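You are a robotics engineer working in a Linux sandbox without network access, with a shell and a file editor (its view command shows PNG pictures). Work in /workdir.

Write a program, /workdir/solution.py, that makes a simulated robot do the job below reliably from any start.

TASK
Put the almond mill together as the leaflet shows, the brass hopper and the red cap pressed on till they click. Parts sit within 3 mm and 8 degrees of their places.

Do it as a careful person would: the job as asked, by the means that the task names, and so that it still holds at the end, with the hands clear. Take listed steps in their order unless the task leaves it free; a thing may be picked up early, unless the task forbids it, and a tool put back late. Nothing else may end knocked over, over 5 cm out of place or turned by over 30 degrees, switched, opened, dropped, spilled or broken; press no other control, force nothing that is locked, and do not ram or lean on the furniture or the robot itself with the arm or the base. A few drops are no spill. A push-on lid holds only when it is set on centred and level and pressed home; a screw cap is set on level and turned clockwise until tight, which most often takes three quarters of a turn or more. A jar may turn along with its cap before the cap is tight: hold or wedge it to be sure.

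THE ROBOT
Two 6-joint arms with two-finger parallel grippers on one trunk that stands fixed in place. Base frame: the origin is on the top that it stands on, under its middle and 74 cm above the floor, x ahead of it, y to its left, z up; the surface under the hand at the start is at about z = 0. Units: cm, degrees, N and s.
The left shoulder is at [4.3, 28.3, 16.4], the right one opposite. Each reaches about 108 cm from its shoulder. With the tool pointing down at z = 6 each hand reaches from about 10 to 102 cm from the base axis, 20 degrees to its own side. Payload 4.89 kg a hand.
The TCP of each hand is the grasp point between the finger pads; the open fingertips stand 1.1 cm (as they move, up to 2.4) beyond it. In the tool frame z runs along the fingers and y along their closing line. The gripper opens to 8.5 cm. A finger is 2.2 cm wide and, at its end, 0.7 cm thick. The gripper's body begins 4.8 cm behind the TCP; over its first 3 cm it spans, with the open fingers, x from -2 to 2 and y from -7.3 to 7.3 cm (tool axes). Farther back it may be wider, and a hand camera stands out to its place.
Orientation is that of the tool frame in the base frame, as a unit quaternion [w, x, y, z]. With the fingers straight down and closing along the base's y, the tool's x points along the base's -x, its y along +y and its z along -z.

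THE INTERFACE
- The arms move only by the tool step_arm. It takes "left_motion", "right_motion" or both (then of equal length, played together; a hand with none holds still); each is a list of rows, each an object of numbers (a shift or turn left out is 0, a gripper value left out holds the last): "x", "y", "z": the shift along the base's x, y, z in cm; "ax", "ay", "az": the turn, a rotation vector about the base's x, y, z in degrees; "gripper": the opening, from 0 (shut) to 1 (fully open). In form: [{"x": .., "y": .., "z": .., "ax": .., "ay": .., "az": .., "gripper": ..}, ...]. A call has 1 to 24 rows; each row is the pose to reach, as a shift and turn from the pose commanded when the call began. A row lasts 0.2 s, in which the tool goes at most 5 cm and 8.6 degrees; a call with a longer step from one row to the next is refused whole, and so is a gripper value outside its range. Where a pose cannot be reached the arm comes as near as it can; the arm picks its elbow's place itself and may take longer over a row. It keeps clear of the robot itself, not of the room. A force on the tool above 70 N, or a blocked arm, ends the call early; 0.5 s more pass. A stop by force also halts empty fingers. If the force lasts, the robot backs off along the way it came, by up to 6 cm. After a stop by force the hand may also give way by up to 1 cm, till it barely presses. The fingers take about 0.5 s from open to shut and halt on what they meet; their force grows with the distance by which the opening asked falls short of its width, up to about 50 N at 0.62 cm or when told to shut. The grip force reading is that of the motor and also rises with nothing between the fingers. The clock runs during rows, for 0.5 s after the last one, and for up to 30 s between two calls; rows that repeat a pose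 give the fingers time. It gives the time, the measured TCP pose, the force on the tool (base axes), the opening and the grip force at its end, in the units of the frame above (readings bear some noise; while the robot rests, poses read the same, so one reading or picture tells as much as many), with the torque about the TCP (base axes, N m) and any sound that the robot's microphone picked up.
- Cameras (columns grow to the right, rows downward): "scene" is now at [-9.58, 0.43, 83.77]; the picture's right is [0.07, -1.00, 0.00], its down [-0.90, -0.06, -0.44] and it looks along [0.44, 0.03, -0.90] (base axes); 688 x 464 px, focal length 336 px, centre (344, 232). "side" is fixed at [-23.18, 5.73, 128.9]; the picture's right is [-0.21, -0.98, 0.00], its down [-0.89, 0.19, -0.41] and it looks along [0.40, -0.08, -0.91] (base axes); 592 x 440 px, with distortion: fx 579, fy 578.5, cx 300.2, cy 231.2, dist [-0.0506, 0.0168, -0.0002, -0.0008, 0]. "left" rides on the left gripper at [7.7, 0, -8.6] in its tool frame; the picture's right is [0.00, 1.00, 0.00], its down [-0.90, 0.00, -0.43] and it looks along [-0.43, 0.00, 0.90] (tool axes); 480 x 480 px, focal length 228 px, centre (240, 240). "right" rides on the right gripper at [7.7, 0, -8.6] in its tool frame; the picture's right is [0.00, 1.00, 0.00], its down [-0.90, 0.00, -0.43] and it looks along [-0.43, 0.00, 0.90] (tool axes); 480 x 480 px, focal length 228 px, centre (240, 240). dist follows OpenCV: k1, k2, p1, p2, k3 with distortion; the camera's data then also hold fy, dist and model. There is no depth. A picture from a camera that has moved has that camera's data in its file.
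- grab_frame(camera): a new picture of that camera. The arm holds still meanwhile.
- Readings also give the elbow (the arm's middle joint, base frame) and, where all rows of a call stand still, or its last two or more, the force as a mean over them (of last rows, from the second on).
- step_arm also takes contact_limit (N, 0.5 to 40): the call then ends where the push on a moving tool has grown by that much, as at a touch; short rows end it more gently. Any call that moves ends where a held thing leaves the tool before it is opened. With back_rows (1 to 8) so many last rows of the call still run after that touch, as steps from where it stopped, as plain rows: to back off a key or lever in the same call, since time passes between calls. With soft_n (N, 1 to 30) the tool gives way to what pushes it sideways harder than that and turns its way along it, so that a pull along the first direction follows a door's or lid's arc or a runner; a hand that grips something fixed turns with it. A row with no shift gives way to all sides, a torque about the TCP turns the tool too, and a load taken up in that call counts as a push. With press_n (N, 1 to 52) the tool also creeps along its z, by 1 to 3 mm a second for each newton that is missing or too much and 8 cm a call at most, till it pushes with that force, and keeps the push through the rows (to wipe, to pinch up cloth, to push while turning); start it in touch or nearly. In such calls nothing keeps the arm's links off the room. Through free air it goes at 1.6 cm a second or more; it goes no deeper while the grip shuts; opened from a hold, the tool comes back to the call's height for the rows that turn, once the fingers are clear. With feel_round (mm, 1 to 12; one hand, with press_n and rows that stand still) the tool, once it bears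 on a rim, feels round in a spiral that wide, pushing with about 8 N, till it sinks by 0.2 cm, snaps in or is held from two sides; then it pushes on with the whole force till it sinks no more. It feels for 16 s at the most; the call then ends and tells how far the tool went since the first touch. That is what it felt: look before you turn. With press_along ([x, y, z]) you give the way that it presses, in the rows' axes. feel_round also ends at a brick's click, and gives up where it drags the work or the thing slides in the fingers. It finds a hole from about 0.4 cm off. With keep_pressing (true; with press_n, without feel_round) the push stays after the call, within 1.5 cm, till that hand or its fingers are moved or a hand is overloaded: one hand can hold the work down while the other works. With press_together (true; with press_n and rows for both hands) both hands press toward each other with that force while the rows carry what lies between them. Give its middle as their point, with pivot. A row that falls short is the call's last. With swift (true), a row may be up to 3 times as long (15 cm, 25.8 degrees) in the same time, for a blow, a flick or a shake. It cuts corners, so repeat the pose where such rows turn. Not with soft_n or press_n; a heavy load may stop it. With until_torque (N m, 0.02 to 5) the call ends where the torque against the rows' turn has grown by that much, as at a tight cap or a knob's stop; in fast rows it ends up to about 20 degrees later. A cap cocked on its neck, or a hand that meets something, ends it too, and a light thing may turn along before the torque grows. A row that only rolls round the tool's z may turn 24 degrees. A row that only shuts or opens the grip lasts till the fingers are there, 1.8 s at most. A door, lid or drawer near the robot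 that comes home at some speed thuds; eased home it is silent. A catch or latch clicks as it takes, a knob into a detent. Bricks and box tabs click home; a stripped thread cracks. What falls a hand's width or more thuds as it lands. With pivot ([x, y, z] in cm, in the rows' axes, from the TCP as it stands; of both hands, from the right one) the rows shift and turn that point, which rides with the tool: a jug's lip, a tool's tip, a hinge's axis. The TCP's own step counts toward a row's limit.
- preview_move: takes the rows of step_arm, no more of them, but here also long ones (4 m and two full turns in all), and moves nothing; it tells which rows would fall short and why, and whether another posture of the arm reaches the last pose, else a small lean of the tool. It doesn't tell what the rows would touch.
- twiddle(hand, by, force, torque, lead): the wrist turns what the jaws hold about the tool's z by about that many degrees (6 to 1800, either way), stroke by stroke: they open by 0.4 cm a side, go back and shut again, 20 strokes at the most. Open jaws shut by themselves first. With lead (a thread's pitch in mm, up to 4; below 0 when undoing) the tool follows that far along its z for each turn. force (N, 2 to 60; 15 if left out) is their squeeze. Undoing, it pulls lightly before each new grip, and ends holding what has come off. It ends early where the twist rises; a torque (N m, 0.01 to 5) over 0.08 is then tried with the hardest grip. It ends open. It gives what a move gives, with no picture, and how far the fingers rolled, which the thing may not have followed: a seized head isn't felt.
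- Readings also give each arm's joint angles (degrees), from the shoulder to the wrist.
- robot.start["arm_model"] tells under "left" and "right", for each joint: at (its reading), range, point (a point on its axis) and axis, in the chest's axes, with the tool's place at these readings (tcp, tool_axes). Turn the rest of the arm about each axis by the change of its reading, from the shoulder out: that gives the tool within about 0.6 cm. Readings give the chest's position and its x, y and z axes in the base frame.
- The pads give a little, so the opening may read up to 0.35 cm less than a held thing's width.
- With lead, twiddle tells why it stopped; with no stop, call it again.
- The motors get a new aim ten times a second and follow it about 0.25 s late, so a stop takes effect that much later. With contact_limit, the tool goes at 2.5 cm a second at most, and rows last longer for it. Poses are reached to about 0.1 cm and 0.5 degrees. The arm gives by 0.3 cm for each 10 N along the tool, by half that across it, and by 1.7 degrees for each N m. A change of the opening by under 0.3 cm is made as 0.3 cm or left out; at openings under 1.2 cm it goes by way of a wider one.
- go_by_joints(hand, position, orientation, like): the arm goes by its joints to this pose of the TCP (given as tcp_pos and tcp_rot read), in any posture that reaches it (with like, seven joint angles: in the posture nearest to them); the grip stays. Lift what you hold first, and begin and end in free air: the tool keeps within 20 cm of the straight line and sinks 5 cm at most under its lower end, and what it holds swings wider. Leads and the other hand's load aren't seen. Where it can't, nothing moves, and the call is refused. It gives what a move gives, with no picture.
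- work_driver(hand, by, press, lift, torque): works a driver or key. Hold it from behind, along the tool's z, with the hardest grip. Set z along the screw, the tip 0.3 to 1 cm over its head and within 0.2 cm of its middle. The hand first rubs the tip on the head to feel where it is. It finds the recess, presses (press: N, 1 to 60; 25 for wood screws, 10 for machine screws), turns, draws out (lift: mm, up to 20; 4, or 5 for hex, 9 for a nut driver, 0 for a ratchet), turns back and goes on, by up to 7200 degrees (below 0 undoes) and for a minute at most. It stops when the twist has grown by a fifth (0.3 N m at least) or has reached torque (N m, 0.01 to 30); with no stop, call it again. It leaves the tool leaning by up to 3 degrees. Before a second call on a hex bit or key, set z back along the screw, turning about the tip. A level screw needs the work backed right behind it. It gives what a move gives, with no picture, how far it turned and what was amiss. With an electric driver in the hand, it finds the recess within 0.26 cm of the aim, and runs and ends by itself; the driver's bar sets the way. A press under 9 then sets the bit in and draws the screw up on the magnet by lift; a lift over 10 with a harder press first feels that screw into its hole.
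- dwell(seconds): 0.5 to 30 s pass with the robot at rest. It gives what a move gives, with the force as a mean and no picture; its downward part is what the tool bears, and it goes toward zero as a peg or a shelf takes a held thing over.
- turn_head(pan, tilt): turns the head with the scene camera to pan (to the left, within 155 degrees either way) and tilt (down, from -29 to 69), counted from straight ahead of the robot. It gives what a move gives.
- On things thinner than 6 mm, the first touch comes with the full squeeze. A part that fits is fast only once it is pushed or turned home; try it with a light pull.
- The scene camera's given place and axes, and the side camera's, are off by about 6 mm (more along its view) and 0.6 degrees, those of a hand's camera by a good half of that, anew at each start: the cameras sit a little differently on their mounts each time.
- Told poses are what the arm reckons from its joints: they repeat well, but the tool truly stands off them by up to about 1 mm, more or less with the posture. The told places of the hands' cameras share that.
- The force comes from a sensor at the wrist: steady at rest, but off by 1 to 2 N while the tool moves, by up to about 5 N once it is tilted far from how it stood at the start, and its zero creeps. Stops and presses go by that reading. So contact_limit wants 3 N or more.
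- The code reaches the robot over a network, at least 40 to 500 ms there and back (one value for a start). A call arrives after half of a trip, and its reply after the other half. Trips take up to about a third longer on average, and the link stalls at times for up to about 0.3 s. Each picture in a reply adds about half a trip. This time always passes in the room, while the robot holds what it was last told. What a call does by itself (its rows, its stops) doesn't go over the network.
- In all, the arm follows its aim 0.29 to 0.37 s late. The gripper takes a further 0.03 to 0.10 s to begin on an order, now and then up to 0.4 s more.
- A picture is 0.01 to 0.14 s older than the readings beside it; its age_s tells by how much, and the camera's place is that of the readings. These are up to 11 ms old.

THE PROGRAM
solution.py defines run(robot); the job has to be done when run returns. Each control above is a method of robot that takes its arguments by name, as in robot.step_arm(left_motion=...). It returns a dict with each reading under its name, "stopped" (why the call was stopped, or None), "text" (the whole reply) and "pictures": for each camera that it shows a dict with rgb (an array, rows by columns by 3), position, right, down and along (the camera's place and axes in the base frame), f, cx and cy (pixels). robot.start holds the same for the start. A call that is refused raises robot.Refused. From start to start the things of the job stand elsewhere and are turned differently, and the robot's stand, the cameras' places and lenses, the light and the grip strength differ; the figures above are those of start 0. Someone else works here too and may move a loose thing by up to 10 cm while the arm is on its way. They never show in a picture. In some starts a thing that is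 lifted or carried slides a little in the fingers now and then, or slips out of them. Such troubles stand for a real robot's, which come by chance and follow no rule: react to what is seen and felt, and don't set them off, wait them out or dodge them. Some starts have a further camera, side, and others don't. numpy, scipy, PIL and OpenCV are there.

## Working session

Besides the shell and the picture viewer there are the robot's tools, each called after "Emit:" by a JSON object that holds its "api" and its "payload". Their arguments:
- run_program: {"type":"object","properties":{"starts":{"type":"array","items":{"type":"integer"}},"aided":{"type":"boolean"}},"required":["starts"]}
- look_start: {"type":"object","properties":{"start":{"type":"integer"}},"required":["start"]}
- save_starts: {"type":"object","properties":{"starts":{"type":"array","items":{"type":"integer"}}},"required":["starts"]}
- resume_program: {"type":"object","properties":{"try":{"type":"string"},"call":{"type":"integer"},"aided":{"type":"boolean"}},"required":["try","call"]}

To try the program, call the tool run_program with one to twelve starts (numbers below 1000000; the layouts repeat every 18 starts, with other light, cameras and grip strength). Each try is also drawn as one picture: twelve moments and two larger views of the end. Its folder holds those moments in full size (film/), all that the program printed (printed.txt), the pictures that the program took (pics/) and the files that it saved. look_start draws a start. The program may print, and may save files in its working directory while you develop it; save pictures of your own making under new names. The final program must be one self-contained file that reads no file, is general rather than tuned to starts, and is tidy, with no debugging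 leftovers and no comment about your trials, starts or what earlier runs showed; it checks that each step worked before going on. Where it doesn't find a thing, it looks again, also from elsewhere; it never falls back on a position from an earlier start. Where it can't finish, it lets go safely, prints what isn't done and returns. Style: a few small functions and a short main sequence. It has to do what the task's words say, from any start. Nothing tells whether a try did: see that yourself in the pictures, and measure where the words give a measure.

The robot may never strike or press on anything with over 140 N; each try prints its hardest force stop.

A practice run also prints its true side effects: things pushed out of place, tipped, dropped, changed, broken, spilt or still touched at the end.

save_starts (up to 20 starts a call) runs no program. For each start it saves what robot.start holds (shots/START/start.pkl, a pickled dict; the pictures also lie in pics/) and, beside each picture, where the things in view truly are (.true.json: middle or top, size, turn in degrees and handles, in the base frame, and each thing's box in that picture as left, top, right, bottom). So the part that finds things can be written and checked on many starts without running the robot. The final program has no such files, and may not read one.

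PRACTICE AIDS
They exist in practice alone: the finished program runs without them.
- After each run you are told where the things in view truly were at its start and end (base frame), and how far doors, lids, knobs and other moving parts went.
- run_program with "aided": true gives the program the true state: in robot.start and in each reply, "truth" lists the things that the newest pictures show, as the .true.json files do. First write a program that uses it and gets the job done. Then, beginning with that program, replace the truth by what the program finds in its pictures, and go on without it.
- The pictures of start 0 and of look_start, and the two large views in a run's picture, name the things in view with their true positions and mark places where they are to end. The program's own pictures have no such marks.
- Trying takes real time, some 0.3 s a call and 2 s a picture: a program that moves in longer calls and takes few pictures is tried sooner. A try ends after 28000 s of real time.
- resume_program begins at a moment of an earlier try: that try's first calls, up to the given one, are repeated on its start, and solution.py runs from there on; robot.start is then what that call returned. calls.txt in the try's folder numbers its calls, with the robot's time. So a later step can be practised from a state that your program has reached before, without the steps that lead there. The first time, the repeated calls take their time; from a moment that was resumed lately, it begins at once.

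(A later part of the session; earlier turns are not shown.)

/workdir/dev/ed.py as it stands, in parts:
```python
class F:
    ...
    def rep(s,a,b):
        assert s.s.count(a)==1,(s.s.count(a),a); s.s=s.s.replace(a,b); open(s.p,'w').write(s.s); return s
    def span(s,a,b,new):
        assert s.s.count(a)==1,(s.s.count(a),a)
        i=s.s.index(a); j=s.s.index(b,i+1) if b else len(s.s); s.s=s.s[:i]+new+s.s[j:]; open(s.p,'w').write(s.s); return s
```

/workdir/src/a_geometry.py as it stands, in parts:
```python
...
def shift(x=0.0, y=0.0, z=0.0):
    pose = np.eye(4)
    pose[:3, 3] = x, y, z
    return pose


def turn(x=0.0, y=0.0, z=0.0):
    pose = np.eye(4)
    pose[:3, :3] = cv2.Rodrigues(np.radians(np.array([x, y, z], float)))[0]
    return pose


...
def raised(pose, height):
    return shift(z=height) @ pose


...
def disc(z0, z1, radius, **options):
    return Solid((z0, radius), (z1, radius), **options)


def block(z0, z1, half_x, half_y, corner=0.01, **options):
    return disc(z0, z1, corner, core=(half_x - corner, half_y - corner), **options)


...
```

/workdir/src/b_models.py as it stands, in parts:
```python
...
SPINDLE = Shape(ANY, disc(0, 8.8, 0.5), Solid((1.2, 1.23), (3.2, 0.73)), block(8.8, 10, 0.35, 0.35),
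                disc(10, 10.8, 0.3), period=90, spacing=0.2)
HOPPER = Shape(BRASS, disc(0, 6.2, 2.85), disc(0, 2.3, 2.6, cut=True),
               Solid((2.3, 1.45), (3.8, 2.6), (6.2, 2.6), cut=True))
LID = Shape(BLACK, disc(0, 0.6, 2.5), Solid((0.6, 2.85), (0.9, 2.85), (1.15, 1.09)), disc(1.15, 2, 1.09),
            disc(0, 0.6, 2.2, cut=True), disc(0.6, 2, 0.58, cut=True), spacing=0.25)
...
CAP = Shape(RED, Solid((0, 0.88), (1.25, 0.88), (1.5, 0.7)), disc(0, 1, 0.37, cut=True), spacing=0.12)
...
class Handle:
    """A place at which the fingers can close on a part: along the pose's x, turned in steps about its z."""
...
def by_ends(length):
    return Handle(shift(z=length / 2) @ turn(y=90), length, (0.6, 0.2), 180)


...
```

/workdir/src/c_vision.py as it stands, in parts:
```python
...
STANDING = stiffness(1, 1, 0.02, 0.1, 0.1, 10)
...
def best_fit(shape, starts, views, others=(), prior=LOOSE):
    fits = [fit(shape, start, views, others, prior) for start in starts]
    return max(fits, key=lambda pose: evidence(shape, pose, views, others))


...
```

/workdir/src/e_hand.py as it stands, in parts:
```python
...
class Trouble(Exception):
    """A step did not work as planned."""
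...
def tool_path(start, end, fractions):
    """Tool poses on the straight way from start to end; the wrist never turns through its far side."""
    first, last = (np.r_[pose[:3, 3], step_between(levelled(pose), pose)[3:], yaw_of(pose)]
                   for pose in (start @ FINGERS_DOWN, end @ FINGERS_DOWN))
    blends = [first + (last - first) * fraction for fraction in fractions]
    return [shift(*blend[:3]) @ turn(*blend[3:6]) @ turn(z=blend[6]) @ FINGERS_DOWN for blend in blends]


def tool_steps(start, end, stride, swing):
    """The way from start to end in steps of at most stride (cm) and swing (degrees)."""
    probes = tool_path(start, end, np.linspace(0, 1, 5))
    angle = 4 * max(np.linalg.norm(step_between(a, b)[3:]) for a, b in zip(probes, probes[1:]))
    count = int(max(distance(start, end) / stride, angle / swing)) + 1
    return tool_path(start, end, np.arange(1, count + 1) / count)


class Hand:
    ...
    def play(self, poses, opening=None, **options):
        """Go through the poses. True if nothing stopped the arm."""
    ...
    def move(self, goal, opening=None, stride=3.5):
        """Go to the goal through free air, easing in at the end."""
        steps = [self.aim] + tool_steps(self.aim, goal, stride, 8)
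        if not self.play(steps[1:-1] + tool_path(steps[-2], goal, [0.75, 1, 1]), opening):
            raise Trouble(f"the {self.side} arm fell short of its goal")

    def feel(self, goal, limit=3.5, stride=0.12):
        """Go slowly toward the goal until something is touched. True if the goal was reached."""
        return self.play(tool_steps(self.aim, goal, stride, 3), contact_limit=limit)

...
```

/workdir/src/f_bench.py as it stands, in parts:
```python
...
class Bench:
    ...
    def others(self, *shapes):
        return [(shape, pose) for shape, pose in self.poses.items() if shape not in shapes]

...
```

```bash
cd /workdir; cat src/f_bench*
```

```text
from e_hand import *  # DEV


# ---------------------------------------------------------------- the bench

class Bench:
    """The two hands, where everything was last seen, and which shapes are on the mill."""

    def __init__(self, robot):
        self.hands = [Hand(robot, side) for side in ("right", "left")]
        self.hand = self.hands[0]
        self.poses, self.hints, self.walls = {}, {}, np.array([64, 59])
        self.mill, self.may_lie = [FOOT], {CAP, GRIP}

    def others(self, *shapes):
        return [(shape, pose) for shape, pose in self.poses.items() if shape not in shapes]

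    def heard(self, sound):
        return sum(hand.heard.count(sound) for hand in self.hands)

    def clicks(self):
        """How many parts have snapped home and not popped off again."""
        return self.heard("snap") + self.heard("click") - self.heard("pop")

    def tilts(self, shape):
        """The range of tilts at which the shape may be found; the ring is the same either way up."""
        return 0, 24 if shape not in self.may_lie else 90 if shape is RING else 180

    def gaps(self, centres, radii=0.0, ignored=()):
        """How far each ball is from the walls, the table and anything on it."""
        gaps = np.minimum(centres[:, 2], (self.walls - centres[:, :2]).min(1))
        for shape, pose in self.others(*ignored):
            local = apply(inverse(pose), centres)
            near = np.maximum(local - shape.high, shape.low - local).max(1) < radii + 2.6
            if near.any():
                gaps[near] = np.minimum(gaps[near], -shape.depth(local[near]))
        return gaps - radii

    def gap(self, centres, radii=0.0, ignored=()):
        return self.gaps(centres, radii, ignored).min()

    def room(self, tool, width, ignored=()):
        """How far the working arm keeps from the bench's things and from the resting hand."""
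        if self.hand.cramp(tool).any():
            return -1
        centres, radii = self.hand.balls(tool, width)
        high = centres[:, 2] + radii > self.hand.rest[2, 3] - 5
        beside = self.hand.sign * (centres[:, 1] + self.hand.rest[1, 3]) - radii - 9
        return beside[high].min(initial=self.gap(centres, radii, ignored))

    def bears(self, shape, pose):
        """Whether the shape could stay at this pose: sunk into nothing, and held up on all sides or on the mill."""
        points, body = apply(pose, shape.points), apply(pose, shape.body)
        props = (points - apply(pose, shape.centre))[self.gaps(points, 0, [shape]) < 0.6, :2]
        propped = (props @ Solid.NORMALS.T).max(0, initial=-9).min() > -0.5
        on_mill = pose[2, 3] > 5 and np.linalg.norm((pose - self.poses[FOOT])[:2, 3]) < 2
        return self.gap(body, 0, [shape]) > -0.45 and (on_mill or propped)

    def is_flat(self, outline, height, ignored=()):
        """Whether there is nothing but a flat top at this height under the outline's points."""
        probes = np.c_[outline[:, :2], np.full(len(outline), height + 0.5)]
        return np.abs(self.gaps(probes, 0.5, ignored)).max() < 0.15

    def rested(self, shape, pose, fall=0.5):
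        """The pose moved up or down to where the shape rests on something."""
        points = apply(pose, shape.points)
        touching = min(0, self.gap(points + 0.5 * UP, ignored=[shape])) - 0.01
        drops = (drop for drop in np.arange(-0.5, fall, 0.03) if self.gap(points - drop * UP, 0, [shape]) < touching)
        return raised(pose, 0.025 - next(drops, 0.025))

    def use(self, hand):
        """Work with this hand from now on, the other one resting."""
        if hand is not self.hand:
            self.travel(self.hand.rest)
            self.hand = hand

    def travel(self, goal, opening=None):
        """Up, across at the lowest height that is clear, and down."""
        hand = self.hand

        def clear(tool):
            load = self.gap(apply(tool @ hand.hold, hand.part.shape.points)) if hand.part else np.inf
            return min(load, *(self.room(tool, width) for width in {hand.width, opening or hand.width})) > 1.8

        for height in np.arange(min(hand.aim[2, 3], goal[2, 3], 40), 42, 1.5):
            start, end = (raised(pose, max(0, height - pose[2, 3])) for pose in (hand.aim, goal))
            if all(map(clear, tool_steps(start, end, 1.5, 8))):
                break
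        if distance(hand.aim, start) > 0.1:
            hand.move(start)
        hand.move(end, opening)
        if distance(end, goal) > 0.1:
            hand.move(goal, stride=2)


# ---------------------------------------------------------------- finding things

SURVEY = (42, 34), (30, 36), (30, 14), (42, 12)
WIDER_SURVEY = (53, 16), (53, 40), (26, 42), (22, 6)
BENCH_SPOTS = list(itertools.product(range(11, 60, 6), range(-51, 52, 6)))


def survey(bench, hand, stops=SURVEY):
    """Pictures of this hand's half of the bench from above."""
    bench.use(hand)
    views = []
    for x, y in stops:
        bench.travel(tool_pose([x, y * hand.sign, 30]), OPEN)
        views.append(hand.view())
    return views


def top_of(shape, pose):
    return np.r_[apply(pose, shape.middle)[:2], apply(pose, shape.points)[:, 2].max()]


def look_from(bench, point, stands):
    """Pictures taken with the tool at each stand about the point, or as near to it as there is room."""
    hand, views = bench.hand, []
    for stand in stands:
        tool = shift(*point) @ stand
        tool[:2, 3] = np.minimum(tool[:2, 3], bench.walls - [10, 16])
        tool[:3, 3] += hand.cramp(raised(tool, -8))
        while bench.room(tool, OPEN) < 2.5 and tool[2, 3] < 36:
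            tool = raised(tool, 1.5)
        bench.travel(tool, OPEN)
        views.append(hand.view())
    return views


def look_at(bench, shape, pose, swing=0):
    """Two close pictures of the shape, from either side; for the second the hand swings round it."""
    top, height = top_of(shape, pose), 5 + 0.5 * shape.size
    aside = 5.5 if bench.hand.aim[1, 3] > top[1] else -5.5
    return look_from(bench, top, [tool_pose([7.5, aside, height]), turn(z=swing) @ tool_pose([2, -aside, height])])


def find_fixture(bench, shape, views, rotations, xs, ys):
    rough = search(shape, views, [], rotations, list(itertools.product(xs, ys)), 2, 4, [0])
    bench.poses[shape] = best_fit(shape, rough[:8], views, prior=stiffness(2, 2, 0.01, 0.02, 0.02, 5))


def set_up(bench):
    """Calibrate both cameras on the foot and the boards, and find the leaflet, the walls behind it and the parts."""
    overview, yaws = [], np.array([turn(z=yaw) for yaw in range(-30, 31, 3)])
    for hand in bench.hands:
        hand.move(tool_pose([*hand.pose[:2, 3], 34]))
        hand.move(hand.rest)
    for hand, board in zip(bench.hands, (CRANK_BOARD, PARTS_BOARD)):
        views = survey(bench, hand)
        overview += views
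        find_fixture(bench, board, views, yaws, range(18, 47, 4), hand.sign * np.arange(6, 43, 4))
        find_fixture(bench, FOOT, views, orientations(FOOT, (0, 0)), range(16, 53, 4), range(-24, 25, 4))
        views += look_at(bench, FOOT, bench.poses[FOOT], -75 * hand.sign)
        bench.poses.update(calibrate(hand, views, {shape: bench.poses[shape] for shape in (FOOT, board)}))
        note("fixtures", bench, views)  # DEV
    find_fixture(bench, LEAFLET, overview, yaws @ turn(y=-60), range(44, 73, 4), range(-24, 25, 4))
    bench.walls = np.maximum(bench.poses[LEAFLET][:2, 3] + [13.5, 68], [0, 59])
    bench.poses[SPINDLE] = bench.poses[PARTS_BOARD] @ shift(6, -5.5, 1.2)
    take_stock(bench, overview)


def take_stock(bench, views):
    """Check the loose parts against survey pictures and search these for the missing ones."""
    loose = [shape for shape in (HOPPER, LID, HOUSING, RING, GRIP, CAP, SPINDLE, CRANK, CUP) if shape not in bench.mill]
    for shape in set(loose) & set(bench.poses):
        pose, others = bench.poses[shape], bench.others(shape)
        seeing = [view for view in views if view.sees(apply(pose, shape.body), others).mean() > 0.8]
        pose = fit(shape, pose, seeing, others, LEVEL, (2.5, 1.5, 1))
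        if len(seeing) > 1 and not shows(shape, pose, seeing, others, 0.85):
            del bench.poses[shape]
    for shape in (shape for shape in loose if shape not in bench.poses):
        others = bench.others()
        rough = search(shape, views, others, orientations(shape, bench.tilts(shape), 150), BENCH_SPOTS)
        fits = [fit(shape, pose, views, others, reaches=(2.5, 1.5, 1)) for pose in rough[:10]]
        fits = [pose for pose in fits if bench.bears(shape, pose)]
        fits.sort(key=lambda pose: (not shows(shape, pose, views, others), -support(shape, pose, views, others)))
        bench.hints[shape] = [pose for index, pose in enumerate(fits)
                              if all(distance(pose, better) > 4 for better in fits[:index])][:3]
        if fits and shows(shape, fits[0], views, others):
            bench.poses[shape] = bench.hints[shape].pop(0)
    note("stock", bench, views)  # DEV


def settle(bench, shape, pose, views):
    """Refit the pose so that the shape rests on what is under it, as far as the pictures agree."""
    others, fine = bench.others(shape), (1.5, 1)
    free = fit(shape, pose, views, others, reaches=fine)
    leaning = fit(shape, bench.rested(shape, pose), views, others, stiffness(1, 1, 0.03, 9, 9, 10), fine)
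    stable = fit(shape, bench.rested(shape, shape.toppled(pose)), views, others, STANDING, (2.5, *fine))
    for_free, for_leaning, for_stable = (evidence(shape, pose, views, others) for pose in (free, leaning, stable))
    points = apply(stable, shape.points)
    if bench.is_flat(points, points[:, 2].min(), [shape]) and for_stable > 0.7 * for_free:
        return stable
    if tilt_between(stable, leaning) < 2 + 200 / shape.size ** 2 and for_stable > max(0.92 * for_leaning, 0.8 * for_free):
        return stable
    return leaning if for_leaning > 0.8 * for_free else free


def recognise(bench, shape, guess, views):
    """The shape's pose near the guess, or None if the close pictures don't show it there."""
    others, low = bench.others(shape), apply(guess, shape.points)[:, 2].min()
    fits, (_, steepest) = [fit(shape, guess, views, others, LEVEL, (2.5, 1.5, 1))], bench.tilts(shape)
    for tilts in [(0, 24)] + [(36, steepest)] * (steepest > 24):
        rough = search(shape, views, [], orientations(shape, tilts), [apply(guess, shape.middle)[:2]],
                       2.5, 2, np.arange(max(low - 2, 0), max(low, 0) + 2, 0.4))
        fits += [fit(shape, pose, views, others) for pose in rough + [guess]]
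    pose = max(fits, key=lambda pose: evidence(shape, pose, views, others) * (1.08 if tilt_of(pose) < 30 else 1))
    if shows(shape, pose, views, others) and bench.bears(shape, pose):
        return settle(bench, shape, pose, views)
    note("not recognised", bench, views, shape, pose)  # DEV
    return None


def guesses(bench, shape):
    """Places where the shape may be; the bench is surveyed anew, more and more widely, as they run out."""
    surveys = list(itertools.product((SURVEY, WIDER_SURVEY), sorted(bench.hands, key=lambda h: h is not bench.hand)))
    while True:
        if shape in bench.poses:
            yield bench.poses[shape]
            del bench.poses[shape]
        else:
            yield from bench.hints.pop(shape, [])
        if not surveys:
            return
        stops, hand = surveys.pop(0)
        bench.may_lie.add(shape)
        take_stock(bench, survey(bench, hand, stops))


def locate(bench, shape):
    """Find the shape, with the hand on its side of the mill. Gives the close pictures."""
    for guess in guesses(bench, shape):
        if bench.hand.sign * (guess[1, 3] - bench.poses[FOOT][1, 3]) < -5:
            bench.use(bench.hands[bench.hand is bench.hands[0]])
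        views = look_at(bench, shape, guess)
        pose = recognise(bench, shape, guess, views)
        if pose is not None:
            bench.poses[shape] = pose
            note("located", bench, views, shape, pose)  # DEV
            return views
    raise Trouble("it is nowhere to be seen")


def track_mill(bench, views):
    """Bring the mill's pose up to date as a whole."""
    foot, loose = bench.poses[FOOT], bench.others(*bench.mill)
    whole = Group([(shape, inverse(foot) @ bench.poses[shape]) for shape in bench.mill])
    moved = fit(whole, foot, views, loose, stiffness(0.5, 0.5, 0.1, 0.02, 0.02, 3))
    if support(whole, moved, views, loose) < 0.35:
        spots = [foot[:2, 3] + offset for offset in itertools.product(range(-12, 13, 4), repeat=2)]
        rough = search(FOOT, views, [], orientations(FOOT, (0, 0)), spots, 2, 4, [0])[:8]
        turned = [pose @ turn(z=90 * round((yaw_of(foot) - yaw_of(pose)) / 90)) for pose in rough]
        moved = best_fit(whole, turned + [foot], views, loose, LEVEL)
        note("mill searched", bench, views, FOOT, moved)  # DEV
    bench.whole = support(whole, moved, views, loose)  # DEV
    if support(whole, moved, views, loose) < 0.3:
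        raise Trouble("the mill does not show")
    for shape, pose in whole.members:
        bench.poses[shape] = moved @ pose


def measure_spindle(bench):
    """Find from very near where the spindle's top stands and how its square is turned."""
    top = top_of(SPINDLE, bench.poses[SPINDLE])
    views = look_from(bench, top, [tool_pose([7.5, aside, -3]) for aside in (-3, 3)])
    track_mill(bench, views)
    starts = [bench.poses[SPINDLE] @ turn(z=yaw) for yaw in range(-45, 45, 15)]
    bench.poses[SPINDLE] = best_fit(SPINDLE, starts, views, bench.others(SPINDLE), STANDING)
    note("spindle", bench, views, SPINDLE, bench.poses[SPINDLE])  # DEV


def track_held(hand):
    """Bring the held part's pose up to date, in case it slid down in the fingers. Gives the view past it."""
    shape, view = hand.part.shape, hand.view()
    views, firm, options = [view.in_tool_frame()], stiffness(0.15, 0.15, 0.03, 0.7, 0.25 * shape.size, 3), []
    for slide in np.arange(0, 1.4, 0.15):
        start = shift(*-slide * view.tool[2, :3]) @ hand.hold
        hold = fit(shape, start, views, prior=firm)
        options.append((support(shape, hold, views) - 0.5 * abs((hold - start)[0, 3]) - 0.07 * (slide > 0), hold))
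    before = hand.hold  # DEV
    hand.hold = max(options, key=lambda option: option[0])[1]
    note("held", hand, views, shape, hand.hold, before, options)  # DEV
    if not shows(shape, hand.hold, views, rigour=0.6):
        raise Trouble("it has turned in the fingers")
    return view.past(shape, hand.hold)
```

```bash
cd /workdir; cat src/g_job*; cat dev/logger.py dev/ed.py
```

```text
from f_bench import *  # DEV


# ---------------------------------------------------------------- picking up and setting down

def backed_off(tool, length):
    """The tool drawn upward, along its pads."""
    return shift(*length * unit(UP - tool[2, 1] * tool[:3, 1])) @ tool


def clear_of(tool, shape, pose):
    return backed_off(tool, max(3, top_of(shape, pose)[2] - tool[2, 3] + 4.5))


def grasps(hand, part, pose):
    """Handles, openings and tool poses that would grip the part, the most like a grip on its top first."""
    found = []
    for handle in part.handles:
        for side, lean in itertools.product(range(0, 360, handle.step), range(-170, 181, 10)):
            tool = pose @ handle.pose @ tool_pose([0, 0, 0], side + 90, lean)
            cost = hand.strain(tool) + tilt_between(pose, tool @ FINGERS_DOWN) / 8 + 4 * (handle is not part.handles[0])
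            if cost < np.inf:
                for bite, aside, spare in itertools.product(handle.bites, (0, -0.35, 0.35), (2.4, 1.4, 0.7)):
                    found.append((cost + 0.5 * handle.bites.index(bite) + abs(aside) + 1 / spare, handle,
                                  min(handle.width + spare, OPEN), tool @ shift(aside, 0, bite - tip_reach(handle.width))))
    return [grasp[1:] for grasp in sorted(found, key=lambda grasp: grasp[0])]


def choose_grasp(bench, part):
    out_of_reach = set()
    for handle, opening, tool in grasps(bench.hand, part, bench.poses[part.shape]):
        axes = tool[:3, :3].tobytes()
        if (axes not in out_of_reach and bench.room(tool, handle.width + 0.4) > 0.07
                and all(bench.room(backed_off(tool, length), opening + 0.3) > 0.1 for length in range(5))
                and all(bench.room(raised(backed_off(tool, 4), rise), opening) > 0.1 for rise in range(2, 19, 2))):
            if bench.hand.reaches(backed_off(tool, 5), backed_off(tool, -0.5)):
                return handle, opening, tool
            out_of_reach.add(axes)
    raise Trouble("there is no room to grip it")


def pick(bench, part, views):
    """Grip the part and lift it clear. True if it can be put on the mill as it is held."""
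    hand, shape = bench.hand, part.shape
    handle, opening, tool = choose_grasp(bench, part)
    grasp = inverse(bench.poses[shape]) @ tool
    bench.travel(clear_of(tool, shape, bench.poses[shape]), opening)
    view, others = hand.view(), bench.others(shape)
    pose = fit(shape, bench.poses[shape], views + [view], others, SEATED, (1.5, 1))
    note("pregrasp", bench, [view], shape, pose, grasp, opening, part.handles.index(handle))  # DEV
    if view.sees(apply(pose, shape.body), others).mean() > 0.3 and not shows(shape, pose, [view], others, 0.85):
        raise Trouble("it is no longer there")
    if not hand.feel(pose @ grasp, 6, 0.5) and distance(hand.aim, pose @ grasp) > 0.3:
        raise Trouble("the fingers met something")
    hand.grip(0)
    note("gripped", hand)  # DEV
    if not -0.45 < hand.width - handle.width < 0.3:
        hand.grip(max(opening, hand.width + 0.7))
        raise Trouble("the fingers did not close on it")
    hand.part, hand.hold = part, inverse(hand.aim) @ pose
    del bench.poses[shape]
    hand.move(raised(hand.aim, 3), stride=1)
    return handle is part.handles[0] and tilt_of(grasp @ FINGERS_DOWN) < (56 if shape is SPINDLE else 25)


def free_spots(bench):
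    """Flat spots of the table or a board with room round them, the best first."""
    patch = np.array(list(itertools.product(np.arange(-3.5, 3.6, 0.5), repeat=2)))
    things = np.vstack([apply(pose, shape.points) for shape, pose in bench.others(*BOARDS)])
    spots = np.array(list(itertools.product(range(22, 47, 2), bench.hand.sign * np.arange(0, 39, 2), (0, 1))))

    def cost(spot):
        spread = np.linalg.norm((things - spot)[:, :2], axis=1).min()
        cramp = np.linalg.norm(bench.hand.cramp(tool_pose(spot - 25 * UP)))
        return np.linalg.norm(spot - bench.hand.aim[:3, 3]) / 10 - min(spread, 9) + cramp

    return sorted((spot for spot in spots if bench.is_flat(patch + spot[:2], spot[2])), key=cost)[:20]


def set_down_poses(bench):
    """Tool poses that would set the held part on a free spot, those that leave it most nearly upright first."""
    hand, shape, options, spots = bench.hand, bench.hand.part.shape, [], free_spots(bench)
    for pitch in range(-55, 56, 5):
        released = tool_pose([0, 0, 0], 0, pitch) @ hand.hold
        fallen = shape.toppled(released)
        for yaw in range(-90, 91, 30):
            tool = tool_pose([0, 0, 0], yaw, pitch)
            options.append((tilt_of(fallen) / 8 + tilt_between(released, fallen) / 10 + hand.strain(tool), tool))
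    for _, tool in sorted(options, key=lambda option: option[0]):
        points = apply(tool @ hand.hold, shape.points)
        goals = (shift(*spot - np.r_[points.mean(0)[:2], points[:, 2].min()]) @ tool for spot in spots)
        roomy = (goal for goal in goals if bench.gap(apply(goal @ hand.hold, shape.points) + UP) > 0.9
                 and all(bench.room(raised(goal, rise), hand.width + 1.5) > 0 for rise in (0.4, 2, 4, 7, 10, 13)))
        yield from itertools.islice(roomy, 2)


def put_down(bench):
    hand = bench.hand
    goal = next((goal for goal in set_down_poses(bench) if hand.reaches(raised(goal, 5), goal)), None)
    if goal is None:
        raise Trouble("there is no room to set it down")
    bench.travel(raised(goal, 3))
    hand.feel(raised(goal, -0.2), stride=0.2)
    note(f"put down at {hand.aim[:3, 3]} tool tilt {tilt_of(goal @ FINGERS_DOWN):.0f} part {tilt_of(goal @ hand.hold):.0f}", hand)  # DEV
    let_go(bench)


def let_go(bench):
    """Open the fingers a little and draw them up, clear of the part."""
    hand, shape = bench.hand, bench.hand.part.shape
    bench.poses[shape], hand.part = hand.aim @ hand.hold, None
    hand.play([hand.aim] * 2, hand.width + 1.2)
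    hand.move(clear_of(hand.aim, shape, bench.poses[shape]), stride=1.2)


def get_clear(bench):
    """Free the hand of what it holds and draw it back from what it is near."""
    hand = bench.hand
    if hand.part or bench.room(hand.aim, hand.width) < 1:
        hand.move(backed_off(hand.aim, 4), stride=1)
    if hand.part:
        put_down(bench)


# ---------------------------------------------------------------- putting together

SPIRAL = [0.055 * index ** 0.5 * np.array([np.cos(2.4 * index), np.sin(2.4 * index)]) for index in range(24)]


def seats(bench, part):
    """The poses at which the part fits on its base."""
    seat = bench.poses[part.base] @ part.seat
    return [(seat if part.base is CRANK else levelled(seat)) @ turn(z=yaw) for yaw in range(0, 360, part.key)]


def is_seated(bench, part, views):
    """Whether the pictures show the part in its seat as well as anywhere else; if so, that is its pose from now on."""
    shape, found = part.shape, bench.poses[part.shape]
    if distance(found, seats(bench, part)[0]) > 1.5:
        return False
    track_mill(bench, views)
    seat = min(seats(bench, part), key=lambda pose: abs(step_between(pose, found)[5]))
    others = bench.others(shape)
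    for start in (seat, nudged(found, step_between(found, seat) * [1, 1, 1, 0, 0, 0])):
        home = fit(shape, start, views, others, SEATED, (2.5, 1.5, 1))
        miss = step_between(seat, home)
        note("seated?", part, miss, f"{evidence(shape, home, views, others):.0f}/{evidence(shape, found, views, others):.0f}", step_between(seat, found))  # DEV
        if (evidence(shape, home, views, others) > 0.88 * evidence(shape, found, views, others)
                and np.linalg.norm(miss[:3]) < 0.3 and np.linalg.norm(miss[3:5]) < 8):
            bench.poses[shape] = home
            return True
    return False


def choose_seat(bench):
    """Which of the held part's seats the hand serves best; the crank is kept from overhanging the loose parts."""
    hand, part, options = bench.hand, bench.hand.part, []
    for index, seat in enumerate(seats(bench, part)):
        tool, far_end = seat @ inverse(hand.hold), apply(seat, 2 * part.shape.middle)[:2]
        crowding = sum(max(0, 14 - np.linalg.norm(far_end - pose[:2, 3])) for _, pose in bench.others(*bench.mill, *BOARDS))
        options.append((hand.strain(tool) + crowding / 3 + far_end[1] / 10, index, tool))
    for cost, index, tool in sorted(options):
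        if (cost < np.inf and all(bench.room(raised(tool, rise), hand.width + 1.2) > 0.05 for rise in (0.3, 3, 6, 9))
                and hand.reaches(raised(tool, 8), tool)):
            return index
    raise Trouble("the hand cannot reach its seat as it is held")


def at_seat(bench, index, rise=0.0, aside=(0, 0), twist=0.0):
    """The tool pose that puts the held part on its seat, or this much off it."""
    seat = seats(bench, bench.hand.part)[index]
    return shift(*aside, rise) @ seat @ turn(z=twist) @ inverse(bench.hand.hold)


def line_up(bench, index):
    """Carry the held part over its seat, measuring both on the way and there."""
    hand, part, views = bench.hand, bench.hand.part, []
    rise = max(top_of(shape, bench.poses[shape])[2] for shape in bench.mill) + 2.5 - seats(bench, part)[index][2, 3]
    for back in (6, 0):
        bench.travel(at_seat(bench, index, rise, -back * unit(at_seat(bench, index)[:2, 0])))
        views.append(track_held(hand))
        track_mill(bench, views)
    if part.base is not SPINDLE:
        bench.poses[part.base] = fit(part.base, bench.poses[part.base], views, bench.others(part.base), SEATED, (2.5, 1.5, 1))
    note(f"tracked {bench.whole:.2f}", bench, views, part.base, bench.poses[part.base])  # DEV


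def lower(bench, index):
    """Lower the held part into its seat; where it snags, try again a little to the side."""
    hand, part = bench.hand, bench.hand.part
    depth = 0.15 if part.base is CRANK else -0.2
    hand.feel(at_seat(bench, index, part.entry + 0.4), 5, 0.5)
    for aside in SPIRAL:
        goal = at_seat(bench, index, depth, aside)
        hand.move(raised(goal, hand.aim[2, 3] - goal[2, 3]))
        hand.feel(goal)
        note(f"lowered {aside} short {hand.aim[2, 3] - at_seat(bench, index)[2, 3]:.2f}", hand)  # DEV
        if hand.aim[2, 3] < at_seat(bench, index, part.guided)[2, 3]:
            return
        hand.move(raised(hand.aim, 0.4))
        track_held(hand)
    raise Trouble("it does not go in")


def square_crank(bench, index):
    """Turn the seated crank, and the spindle with it, square to the foot."""
    hand, hub = bench.hand, bench.hand.aim @ bench.hand.hold
    angle = wrap(yaw_of(bench.poses[FOOT]) - yaw_of(seats(bench, hand.part)[index]), 90)
    hand.move(hub @ turn(z=angle) @ inverse(hand.hold))
    bench.poses[SPINDLE] = bench.poses[SPINDLE] @ turn(z=angle)


def put_on(bench):
    index = choose_seat(bench)
    line_up(bench, index)
    lower(bench, index)
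    if bench.hand.part.shape is CRANK:
        square_crank(bench, index)
    let_go(bench)


def press(bench, part):
    """Push the seated part down with the fingertips, harder and harder, until it clicks."""
    hand, before = bench.hand, bench.clicks()
    tips = top_of(part.shape, bench.poses[part.shape]) + (tip_reach(part.pusher) + 1.2) * UP
    tool = max((tool_pose(tips, yaw) for yaw in range(-90, 91, 15)),
               key=lambda tool: min(bench.room(tool, part.pusher), 0.7) - hand.strain(tool) / 10)
    bench.travel(tool, part.pusher)
    if not hand.feel(raised(tool, -1.8), stride=0.2):
        for force in (20, 35, 52):
            hand.play([hand.aim] * 8, press_n=force)
            note(f"pressed {force} {hand.aim[2, 3] - tips[2] + 1.2:.2f}", hand)  # DEV
            if bench.clicks() > before:
                break
    hand.move(raised(hand.aim, 3), stride=0.6)


def clicks_due(part):
    return sum(earlier.pusher is not None for earlier in PARTS[:PARTS.index(part) + 1])


def advance(bench, part):
    """Look at the part and take the next step that it needs. True once it needs none."""
    get_clear(bench)
    views = locate(bench, part.shape)
    if is_seated(bench, part, views):
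        if part.pusher is None or bench.clicks() >= clicks_due(part):
            return True
        press(bench, part)
        return False
    if part.base is SPINDLE:
        measure_spindle(bench)
    if pick(bench, part, views):
        put_on(bench)
    else:
        put_down(bench)
    return False


def assemble(bench, part):
    for _ in range(12):
        try:
            if advance(bench, part):
                bench.mill.append(part.shape)
                return True
        except Trouble as trouble:
            print(f"{part.name}: {trouble}")
            if "nowhere" in str(trouble):
                return False
            if isinstance(trouble, Slipped):
                bench.poses[part.shape] = bench.rested(part.shape, bench.hand.aim @ bench.hand.hold, 40)
                bench.may_lie.add(part.shape)
    return False


def run(robot):
    bench = Bench(robot)
    set_up(bench)
    for part in PARTS:
        if not assemble(bench, part):
            print("not done:", part.name)
            break
    else:
        if bench.heard("pop"):
            for part in PARTS:
                if part.pusher is not None:
                    press(bench, part)
    get_clear(bench)
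    bench.travel(bench.hand.rest)

# ---- practice logging
import pickle, time, sys, traceback
np.set_printoptions(precision=2,suppress=True,linewidth=200)
LOG=[]; NOTES=[]; LINES=[]; TRUTH={}; SPY=[]
NAMES={FOOT:'mill foot',PARTS_BOARD:'mill parts board',CRANK_BOARD:'crank board',LEAFLET:'mill leaflet',**{p.shape:p.name for p in PARTS}}
_print=print
def say(*a): LINES.append(f'[{SPY[0].n} {SPY[0].last["clock"]:.0f}s] '+' '.join(map(str,a)))
def print(*a): say('PRINT',*a); _print(*a)
class Spy:
    def __init__(s,robot):
        s._r=robot; s.start=robot.start; s.Refused=robot.Refused; s.last=robot.start; s.n=0; s.t0=time.time(); s.busy=0
        LOG.append(dict(tag='start',start=robot.start)); SPY.append(s); TRUTH.update({t['name']:t for t in robot.start.get('truth') or []})
    def __getattr__(s,name):
        f=getattr(s._r,name)
        def call(**k):
            t=time.time(); r=f(**k); s.n+=1; s.busy+=time.time()-t
            if name=='grab_frame':
                r.get('heard') and say('EVENT picture',r['heard']); c=k['camera']; fr=sys._getframe(3)
                LOG.append(dict(tag=fr.f_code.co_name,side=c,pic=dict(r['pictures'][c]),w=s.last.get(c+'_grip_width'),truth=r.get('truth'),call=s.n))
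                TRUTH.update({t['name']:t for t in r.get('truth') or []})
            elif name=='preview_move':
                if 'short' in r['text']: say('preview',r['text'][:150])
            elif 'clock' in r:
                s.last=r
                extra={a:b for a,b in r.items() if a not in s.start and not a.startswith(('stop','rows')) and 'joints allow' not in a and 'mean force' not in a}; sd='left' if 'left_motion' in k else 'right'; extra['at']=r[sd+'_tcp_pos']
                if any('sound' in a or 'hear' in a for a in extra) or 'click' in r['text'] or 'thud' in r['text'] or (r['stopped'] and 'as was asked' not in r['stopped']): say('EVENT',(r['stopped'] or '')[:70],str(extra)[:200])
            return r
        return call
_view=Hand.view
def view(s): v=_view(s); v.i=len(LOG)-1; return v
Hand.view=view
def err(shape,pose):
    t=TRUTH.get(NAMES[shape]); m=apply(pose,shape.middle)
    if not t: return f'at {m} tilt {tilt_of(pose):.0f} yaw {yaw_of(pose):.0f}'
    return f'at {m.round(1)} err {m-t["centre"]} tilt {tilt_of(pose):.0f}/{t["tilt"]}'+(f' dyaw {wrap(yaw_of(pose)-t["yaw"],shape.period):.0f}' if shape.period else '')
def note(what,a,*r):
    if what=='fixtures':
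        say(what,a.hand.side,step_between(a.hand.told_mount,a.hand.mount),[f'{support(s,p,r[0]):.2f}' for s,p in a.poses.items()],err(FOOT,a.poses[FOOT]))
        NOTES.append((what,[v.i for v in r[0]],{NAMES[s]:p for s,p in a.poses.items()},None))
    elif what=='stock':
        say(what,'walls',a.walls,f'{support(LEAFLET,a.poses[LEAFLET],r[0]):.2f}',*[f'{p.name.split()[-1]} '+('MISSING' if p.shape not in a.poses else f'{support(p.shape,a.poses[p.shape],r[0],a.others(p.shape)):.2f}'+(' WRONG' if p.name in TRUTH and np.linalg.norm(apply(a.poses[p.shape],p.shape.middle)-TRUTH[p.name]['centre'])>1 else '')) for p in PARTS if p.shape not in a.mill])
        NOTES.append((what,[v.i for v in r[0]],{NAMES[s]:p for s,p in a.poses.items()},None))
    elif what=='held':
        V,sh,p,b,op=r
        say(what,NAMES[sh],f'v{V[0].i} sup {support(sh,p,V):.2f} sc {op[0][0]:.2f}/{max(o[0] for o in op[1:]):.2f} change',step_between(b,p),err(sh,a.aim@p).split(']',1)[1])
        NOTES.append((what,[v.i for v in V],{NAMES[sh]:p},NAMES[sh],b))
    elif isinstance(a,Bench):
        V,sh,p=r[:3]
        say(what,NAMES[sh],f'v{V[-1].i} sup {support(sh,p,V,a.others(sh)):.2f}',err(sh,p),*([f'lean {tilt_of(r[3]@FINGERS_DOWN):.0f} yaw {yaw_of(a.hand.aim@FINGERS_DOWN):.0f} tcp',r[3][:3,3],f'open {r[4]:.1f} handle {r[5]}'] if r[3:] else []))
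        NOTES.append((what,[v.i for v in V],{**{NAMES[s]:q for s,q in a.poses.items()},NAMES[sh]:p},NAMES[sh]))
    elif isinstance(a,Hand): say(what,f'w {a.width} F',a.force,'touch' if a.stopped else '')
    else: say(what,getattr(a,'name',a),*r)
    if isinstance(a,Bench): LOG[0]['mounts']={h.side:h.mount for h in a.hands}
_run=run
def run(robot):
    robot=Spy(robot)
    try: _run(robot)
    except Exception: print(traceback.format_exc()[-900:])
    finally:
        for l in LOG[1:]: l['pic']['rgb']=cv2.imencode('.png',np.ascontiguousarray(l['pic']['rgb']))[1].tobytes()
        LOG[0]['notes']=NOTES; pickle.dump(LOG,open('log.pkl','wb')); say(f'real {time.time()-robot.t0:.0f} in calls {robot.busy:.0f}'); open('notes.txt','w').write('\n'.join(LINES)+'\n')
class F:
    def __init__(s,n):
        import glob
        s.p=n if '/' in n else glob.glob(f'/workdir/src/{n}_*.py')[0]; s.s=open(s.p).read()
    def rep(s,a,b):
        assert s.s.count(a)==1,(s.s.count(a),a); s.s=s.s.replace(a,b); open(s.p,'w').write(s.s); return s
    def span(s,a,b,new):
        assert s.s.count(a)==1,(s.s.count(a),a)
        i=s.s.index(a); j=s.s.index(b,i+1) if b else len(s.s); s.s=s.s[:i]+new+s.s[j:]; open(s.p,'w').write(s.s); return s
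```

```bash
cd /workdir; grep -h -o "'heard': '[^']*'" runs/01[2-5]*/notes.txt | sort | uniq -c; grep -h "EVENT picture" runs/01*/notes.txt | head -3; grep -h "stock" runs/014*/notes.txt | cut -c1-170 | head -12; grep -h "EVENT" runs/014*/notes.txt | sed 's/^[^E]*EVENT//' | cut -c1-72 | sed 's/[0-9.]\+/N/g' | sort | uniq -c | sort -rn | head -20; cat py; ls dev
```

```text
     11 'heard': 'pop'
     28 'heard': 'snap'
      1 'heard': 'snap, pop'
      3 'heard': 'thud'
[29 50s] stock walls [74.32 74.13] 0.73 cup 0.49 housing 0.66 burr 0.78 spindle 0.51 hopper 0.63 lid 0.74 crank 0.64 cap 0.76 grip 0.76
[29 47s] stock walls [69.22 70.4 ] 0.73 cup 0.24 WRONG housing 0.76 burr 0.79 spindle 0.58 hopper 0.73 lid 0.76 crank 0.64 cap 0.70 grip 0.78
[43 91s] stock walls [69.22 70.4 ] 0.68 cup 0.60 housing 0.76 burr 0.78 spindle 0.56 hopper 0.73 lid 0.58 crank 0.63 cap 0.68 grip 0.81
[97 177s] stock walls [69.22 70.4 ] 0.69 cup 0.55 housing 0.76 burr 0.76 spindle 0.59 hopper 0.78 lid 0.62 crank 0.64 cap 0.69 grip 0.80
[458 764s] stock walls [69.22 70.4 ] 0.74 cap MISSING grip 0.73
[475 791s] stock walls [69.22 70.4 ] 0.69 cap MISSING grip 0.63
[502 841s] stock walls [69.22 70.4 ] 0.62 cap MISSING grip 0.70
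[527 888s] stock walls [69.22 70.4 ] 0.41 cap MISSING grip 0.66
[29 43s] stock walls [68.64 73.84] 0.72 cup 0.46 housing 0.76 burr 0.75 spindle 0.54 hopper 0.64 lid 0.71 crank MISSING cap 0.61 WRONG grip 0.76
[244 391s] stock walls [68.64 73.84] 0.69 cap 0.56 grip 0.74
[29 53s] stock walls [68.74 59.  ] 0.65 cup 0.43 housing 0.64 burr 0.69 spindle 0.47 hopper 0.65 lid 0.83 crank 0.72 cap 0.77 grip 0.70
[75 155s] stock walls [68.74 59.  ] 0.66 housing 0.72 burr 0.69 spindle 0.56 hopper 0.53 lid 0.00 crank 0.00 cap 0.00 grip 0.00
     14   {'heard': 'snap', 'at': [N, N, N]}
     11  stopped in row N (right hand): the held thing left the tool; the comma 
      6  stopped in row N (right hand): the force on the tool passed its limit  
      6   {'heard': 'snap', 'at': [N, -N, N]}
      3  stopped in row N (right hand): the force on the tool changed by as mu 
      2   {'heard': 'thud', 'at': [N, N, N]}
      2   {'heard': 'pop', 'at': [N, -N, N]}
      1  stopped in row N (right hand): the force on the tool changed by as muc 
#!/bin/sh
cd /workdir/dev; OMP_NUM_THREADS=1 OPENBLAS_NUM_THREADS=1 exec python3 -u "$@"
cal0.py
cal1.pkl
cal1.py
col.py
dims.py
dv.py
ed.py
fix1.pkl
fix1.py
glo1.py
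lib0.py
lm.py
loc1.pkl
loc1.py
logger.py
mont.py
o.png
off1.py
ortho.py
p.py
pr.sh
py
sl.py
sn.py
sv.py
t1.py
vz.py
```

```bash
cd /workdir; grep -v preview runs/014_start4/notes.txt | cut -c1-175 | tail -42
```

```text
[279 562s] seated? spindle cap [ 0.05  0.04  0.01  2.33 -1.45 -0.1 ] 77/86 [ 0.04  0.04  0.08  2.36 -1.49 -0.11]
[282 572s] pressed 20 -0.12 w 0.0 F [-0.5  0.1 20.1] 
[283 574s] EVENT  {'heard': 'snap', 'at': [25.57, 6.36, 19.96]}
[283 574s] pressed 35 -0.23 w 0.0 F [-1.7 -0.9 37.7] 
[284 577s] PRINT spindle cap: the right arm fell short of its goal
[289 584s] located spindle cap v80 sup 0.69 at [25.4  6.3 16.8] err [ 0.05  0.06 -0.07] tilt 0/1
[289 584s] seated? spindle cap [ 0.01  0.04 -0.01  0.08 -0.11 -0.01] 78/77 [ 0.02  0.05 -0.14 -0.07  0.03  4.39]
[293 593s] located wooden grip v82 sup 0.69 at [ 38.7 -13.8   2.8] err [ 0.02 -0.01  0.  ] tilt 0/0
[296 597s] pregrasp wooden grip v83 sup 0.60 at [ 38.7 -13.8   2.8] err [0.01 0.   0.  ] tilt 0/0 lean 0 yaw 15 tcp [0.  0.  3.7] open 5.0 handle 0
[298 603s] gripped w 2.55 F [ 0.5 -0.7  0.5] 
[302 608s] held wooden grip v84 sup 0.79 sc 0.79/0.63 change [ 0.    0.03  0.    0.04 -0.36 -0.06]  err [0.04 0.04 0.02] tilt 1/0
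[304 612s] held wooden grip v85 sup 0.83 sc 0.83/0.66 change [-0.    0.   -0.    0.04 -0.2  -0.06]  err [0.   0.03 0.06] tilt 1/0
[304 612s] tracked 0.67 mill crank v85 sup 0.61 at [25.5  2.7 16.5] err [0.02 0.07 0.03] tilt 1/3 dyaw -1
[307 620s] EVENT stopped in row 11 (right hand): the force on the tool changed by as mu {'heard': 'pop', 'at': [25.65, -1.07, 21.45]}
[307 620s] lowered [0. 0.] short 1.96 w 2.55 F [-0.1  0.2 -0.5] touch
[308 622s] EVENT  {'heard': 'snap', 'at': [25.64, -1.08, 21.87]}
[309 622s] held wooden grip v86 sup 0.75 sc 0.74/0.57 change [ 0.01  0.   -0.    0.03  0.05 -0.05]  err [-0.    0.11  0.05] tilt 1/0
[311 626s] lowered [-0.04  0.04] short 1.99 w 2.55 F [ 0.2 -1.   1.6] touch
[313 628s] held wooden grip v87 sup 0.77 sc 0.76/0.60 change [-0.   -0.   -0.    0.02 -0.07 -0.08]  err [-0.04 -0.05 -0.02] tilt 1/0
[315 635s] lowered [ 0.01 -0.08] short 0.15 w 2.55 F [-0.2  0.4 -0.4] 
[321 644s] located wooden grip v89 sup 0.72 at [25.6 -1.1 17.6] err [0.07 0.03 0.1 ] tilt 7/3
[321 644s] seated? wooden grip [ 0.   -0.09 -0.01  0.19  0.   -0.04] 59/68 [-0.08  0.17 -0.02  6.69  1.66  2.37]
[321 644s] seated? wooden grip [-0.07  0.16 -0.01  6.53  1.6   2.19] 68/68 [-0.08  0.17 -0.02  6.69  1.66  2.37]
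[325 658s] pressed 20 0.41 w 4.45 F [-2.6 -3.1 21. ] 
[326 660s] pressed 35 0.36 w 4.55 F [-3.8 -4.4 34.6] 
[327 664s] pressed 52 -1.29 w 7.12 F [ 0.1  0.5 23.2] 
[328 666s] EVENT stopped in row 7 (right hand): the held thing left the tool; the comma {'at': [25.51, 6.41, 16.19]}
[328 666s] PRINT Traceback (most recent call last):
  File "solution.py", line 1381, in run
    try: _run(robot)
         ~~~~^^^^^^^
  File "solution.py", line 1321, in run
    press(bench, part)
    ~~~~~^^^^^^^^^^^^^
  File "solution.py", line 1269, in press
    hand.move(raised(hand.aim, 3), stride=0.6)
    ~~~~~~~~~^^^^^^^^^^^^^^^^^^^^^^^^^^^^^^^^^
  File "solution.py", line 709, in move
    raise Trouble(f"the {self.side} arm fell short of its goal")
<run_path>.Trouble: the right arm fell short of its goal

[328 666s] real 827 in calls 688
```

```bash
cd /workdir; rm -rf src_v2; cp -r src src_v2; cat > dev/e1.py <<'EOF'
from ed import F
F('b').rep('''block(0.7, 1.1, 3.6, 0.6, at=(3.6, 0)), disc(0.7, 1.1, 0.9, at=(7.2, 0)),
              disc(1.1, 3.6, 0.38, at=(7.2, 0)), block(0, 1.2, 0.42, 0.42, cut=True)''','''block(0.8, 1.2, 3.6, 0.6, at=(3.6, 0)), disc(0.8, 1.2, 0.9, at=(7.2, 0)),
              disc(1.2, 3.6, 0.35, at=(7.2, 0)), block(0, 1.2, 0.4, 0.4, cut=True)''') \
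 .rep('block(1, 1.7, 1.25, 0.6','block(1, 1.8, 1.25, 0.6') \
 .rep('''    pusher: float = None  # the opening at which the fingertips press it home, if it has to click
''','''    sag: float = 0  # how far it tips on its seat under its own weight
''') \
 .rep('5.8, (1.5, 0.8), 90)','5.8, (2.4, 1.5, 0.8), 90)') \
 .rep('5.7, (1.5, 0.8)), Handle(shift(z=3.1), 5.7, (0.8, 0, -0.8)), by_ends(6.2)], 4.6)','5.7, (2.4, 1.5, 0.8)), Handle(shift(z=3.1), 5.7, (0.8, 0, -0.8)), by_ends(6.2)])') \
 .rep('0.76, (0.6, 0.25, -0.1))]),','0.76, (0.6, 0.25, -0.1))], 3),') \
 .rep('shift(z=10.15)','shift(z=10.1)').rep('by_ends(1.5)], 0)','by_ends(1.5)])').rep('shift(7.2, 0, 1.1), 15, 2.5','shift(7.2, 0, 1.2), 15, 2.4') \
 .rep(''']


def tip_reach''',''']
CLICKING = {HOPPER, CAP}
PRESS_OPENINGS = {HOPPER: 4.35, LID: 2.8, CAP: 0}


def tip_reach''') \
 .rep('''(5, 0, -12)]),
            np.r_[margins, 4.6, 5, 5, 2.8, 2.8])''','''(5, 0, -12), (-5, 0, -12)]),
            np.r_[margins, 4.6, 5, 5, 2.8, 2.8, 3.4])''')
F('c').rep('needed = 0.24 if','needed = 0.33 if')
F('e').rep('''def tool_pose(''','''class Bumped(Trouble):
    """The arm met something where the way seemed free."""


class Lost(Trouble):
    """A thing does not show in any picture."""


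def tool_pose(''') \
 .span('    def move(self','    def feel(','''    def move(self, goal, opening=None, stride=3.5):
        """Go to the goal through free air, easing in at the end."""
        for _ in range(3):
            steps = [self.aim] + tool_steps(self.aim, goal, stride, 8)
            if self.play(steps[1:-1] + tool_path(steps[-2], goal, [0.75, 1, 1]), opening):
                self.aim = self.pose
                return
            if self.stopped and "left the tool" not in self.stopped:
                raise Bumped(f"the {self.side} arm met something")
        raise Trouble(f"the {self.side} arm fell short of its goal")

''')
F('f').rep('hand.move(goal, stride=2)','hand.move(goal, stride=1.4)') \
 .rep('raise Trouble("it is nowhere to be seen")','raise Lost("it is nowhere to be seen")') \
 .rep('''    starts = [bench.poses[SPINDLE] @ turn(z=yaw) for yaw in range(-45, 45, 15)]
    bench.poses[SPINDLE] = best_fit(SPINDLE, starts, views, bench.others(SPINDLE), STANDING)
''','''    starts = [bench.poses[SPINDLE] @ turn(z=yaw) for yaw in range(-45, 45, 15)]
    found = best_fit(SPINDLE, starts, views, bench.others(SPINDLE), STANDING)
    bench.poses[SPINDLE] = raised(found, starts[0][2, 3] - found[2, 3])
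''')
EOF
./py e1.py; grep -n "pusher\|clicks" src/*.py
```

```text
src/f_bench.py:21:    def clicks(self):
src/g_job.py:223:    """Push the seated part down with the fingertips, harder and harder, until it clicks."""
src/g_job.py:224:    hand, before = bench.hand, bench.clicks()
src/g_job.py:225:    tips = top_of(part.shape, bench.poses[part.shape]) + (tip_reach(part.pusher) + 1.2) * UP
src/g_job.py:227:               key=lambda tool: min(bench.room(tool, part.pusher), 0.7) - hand.strain(tool) / 10)
src/g_job.py:228:    bench.travel(tool, part.pusher)
src/g_job.py:233:            if bench.clicks() > before:
src/g_job.py:238:def clicks_due(part):
src/g_job.py:239:    return sum(earlier.pusher is not None for earlier in PARTS[:PARTS.index(part) + 1])
src/g_job.py:247:        if part.pusher is None or bench.clicks() >= clicks_due(part):
src/g_job.py:286:                if part.pusher is not None:
```

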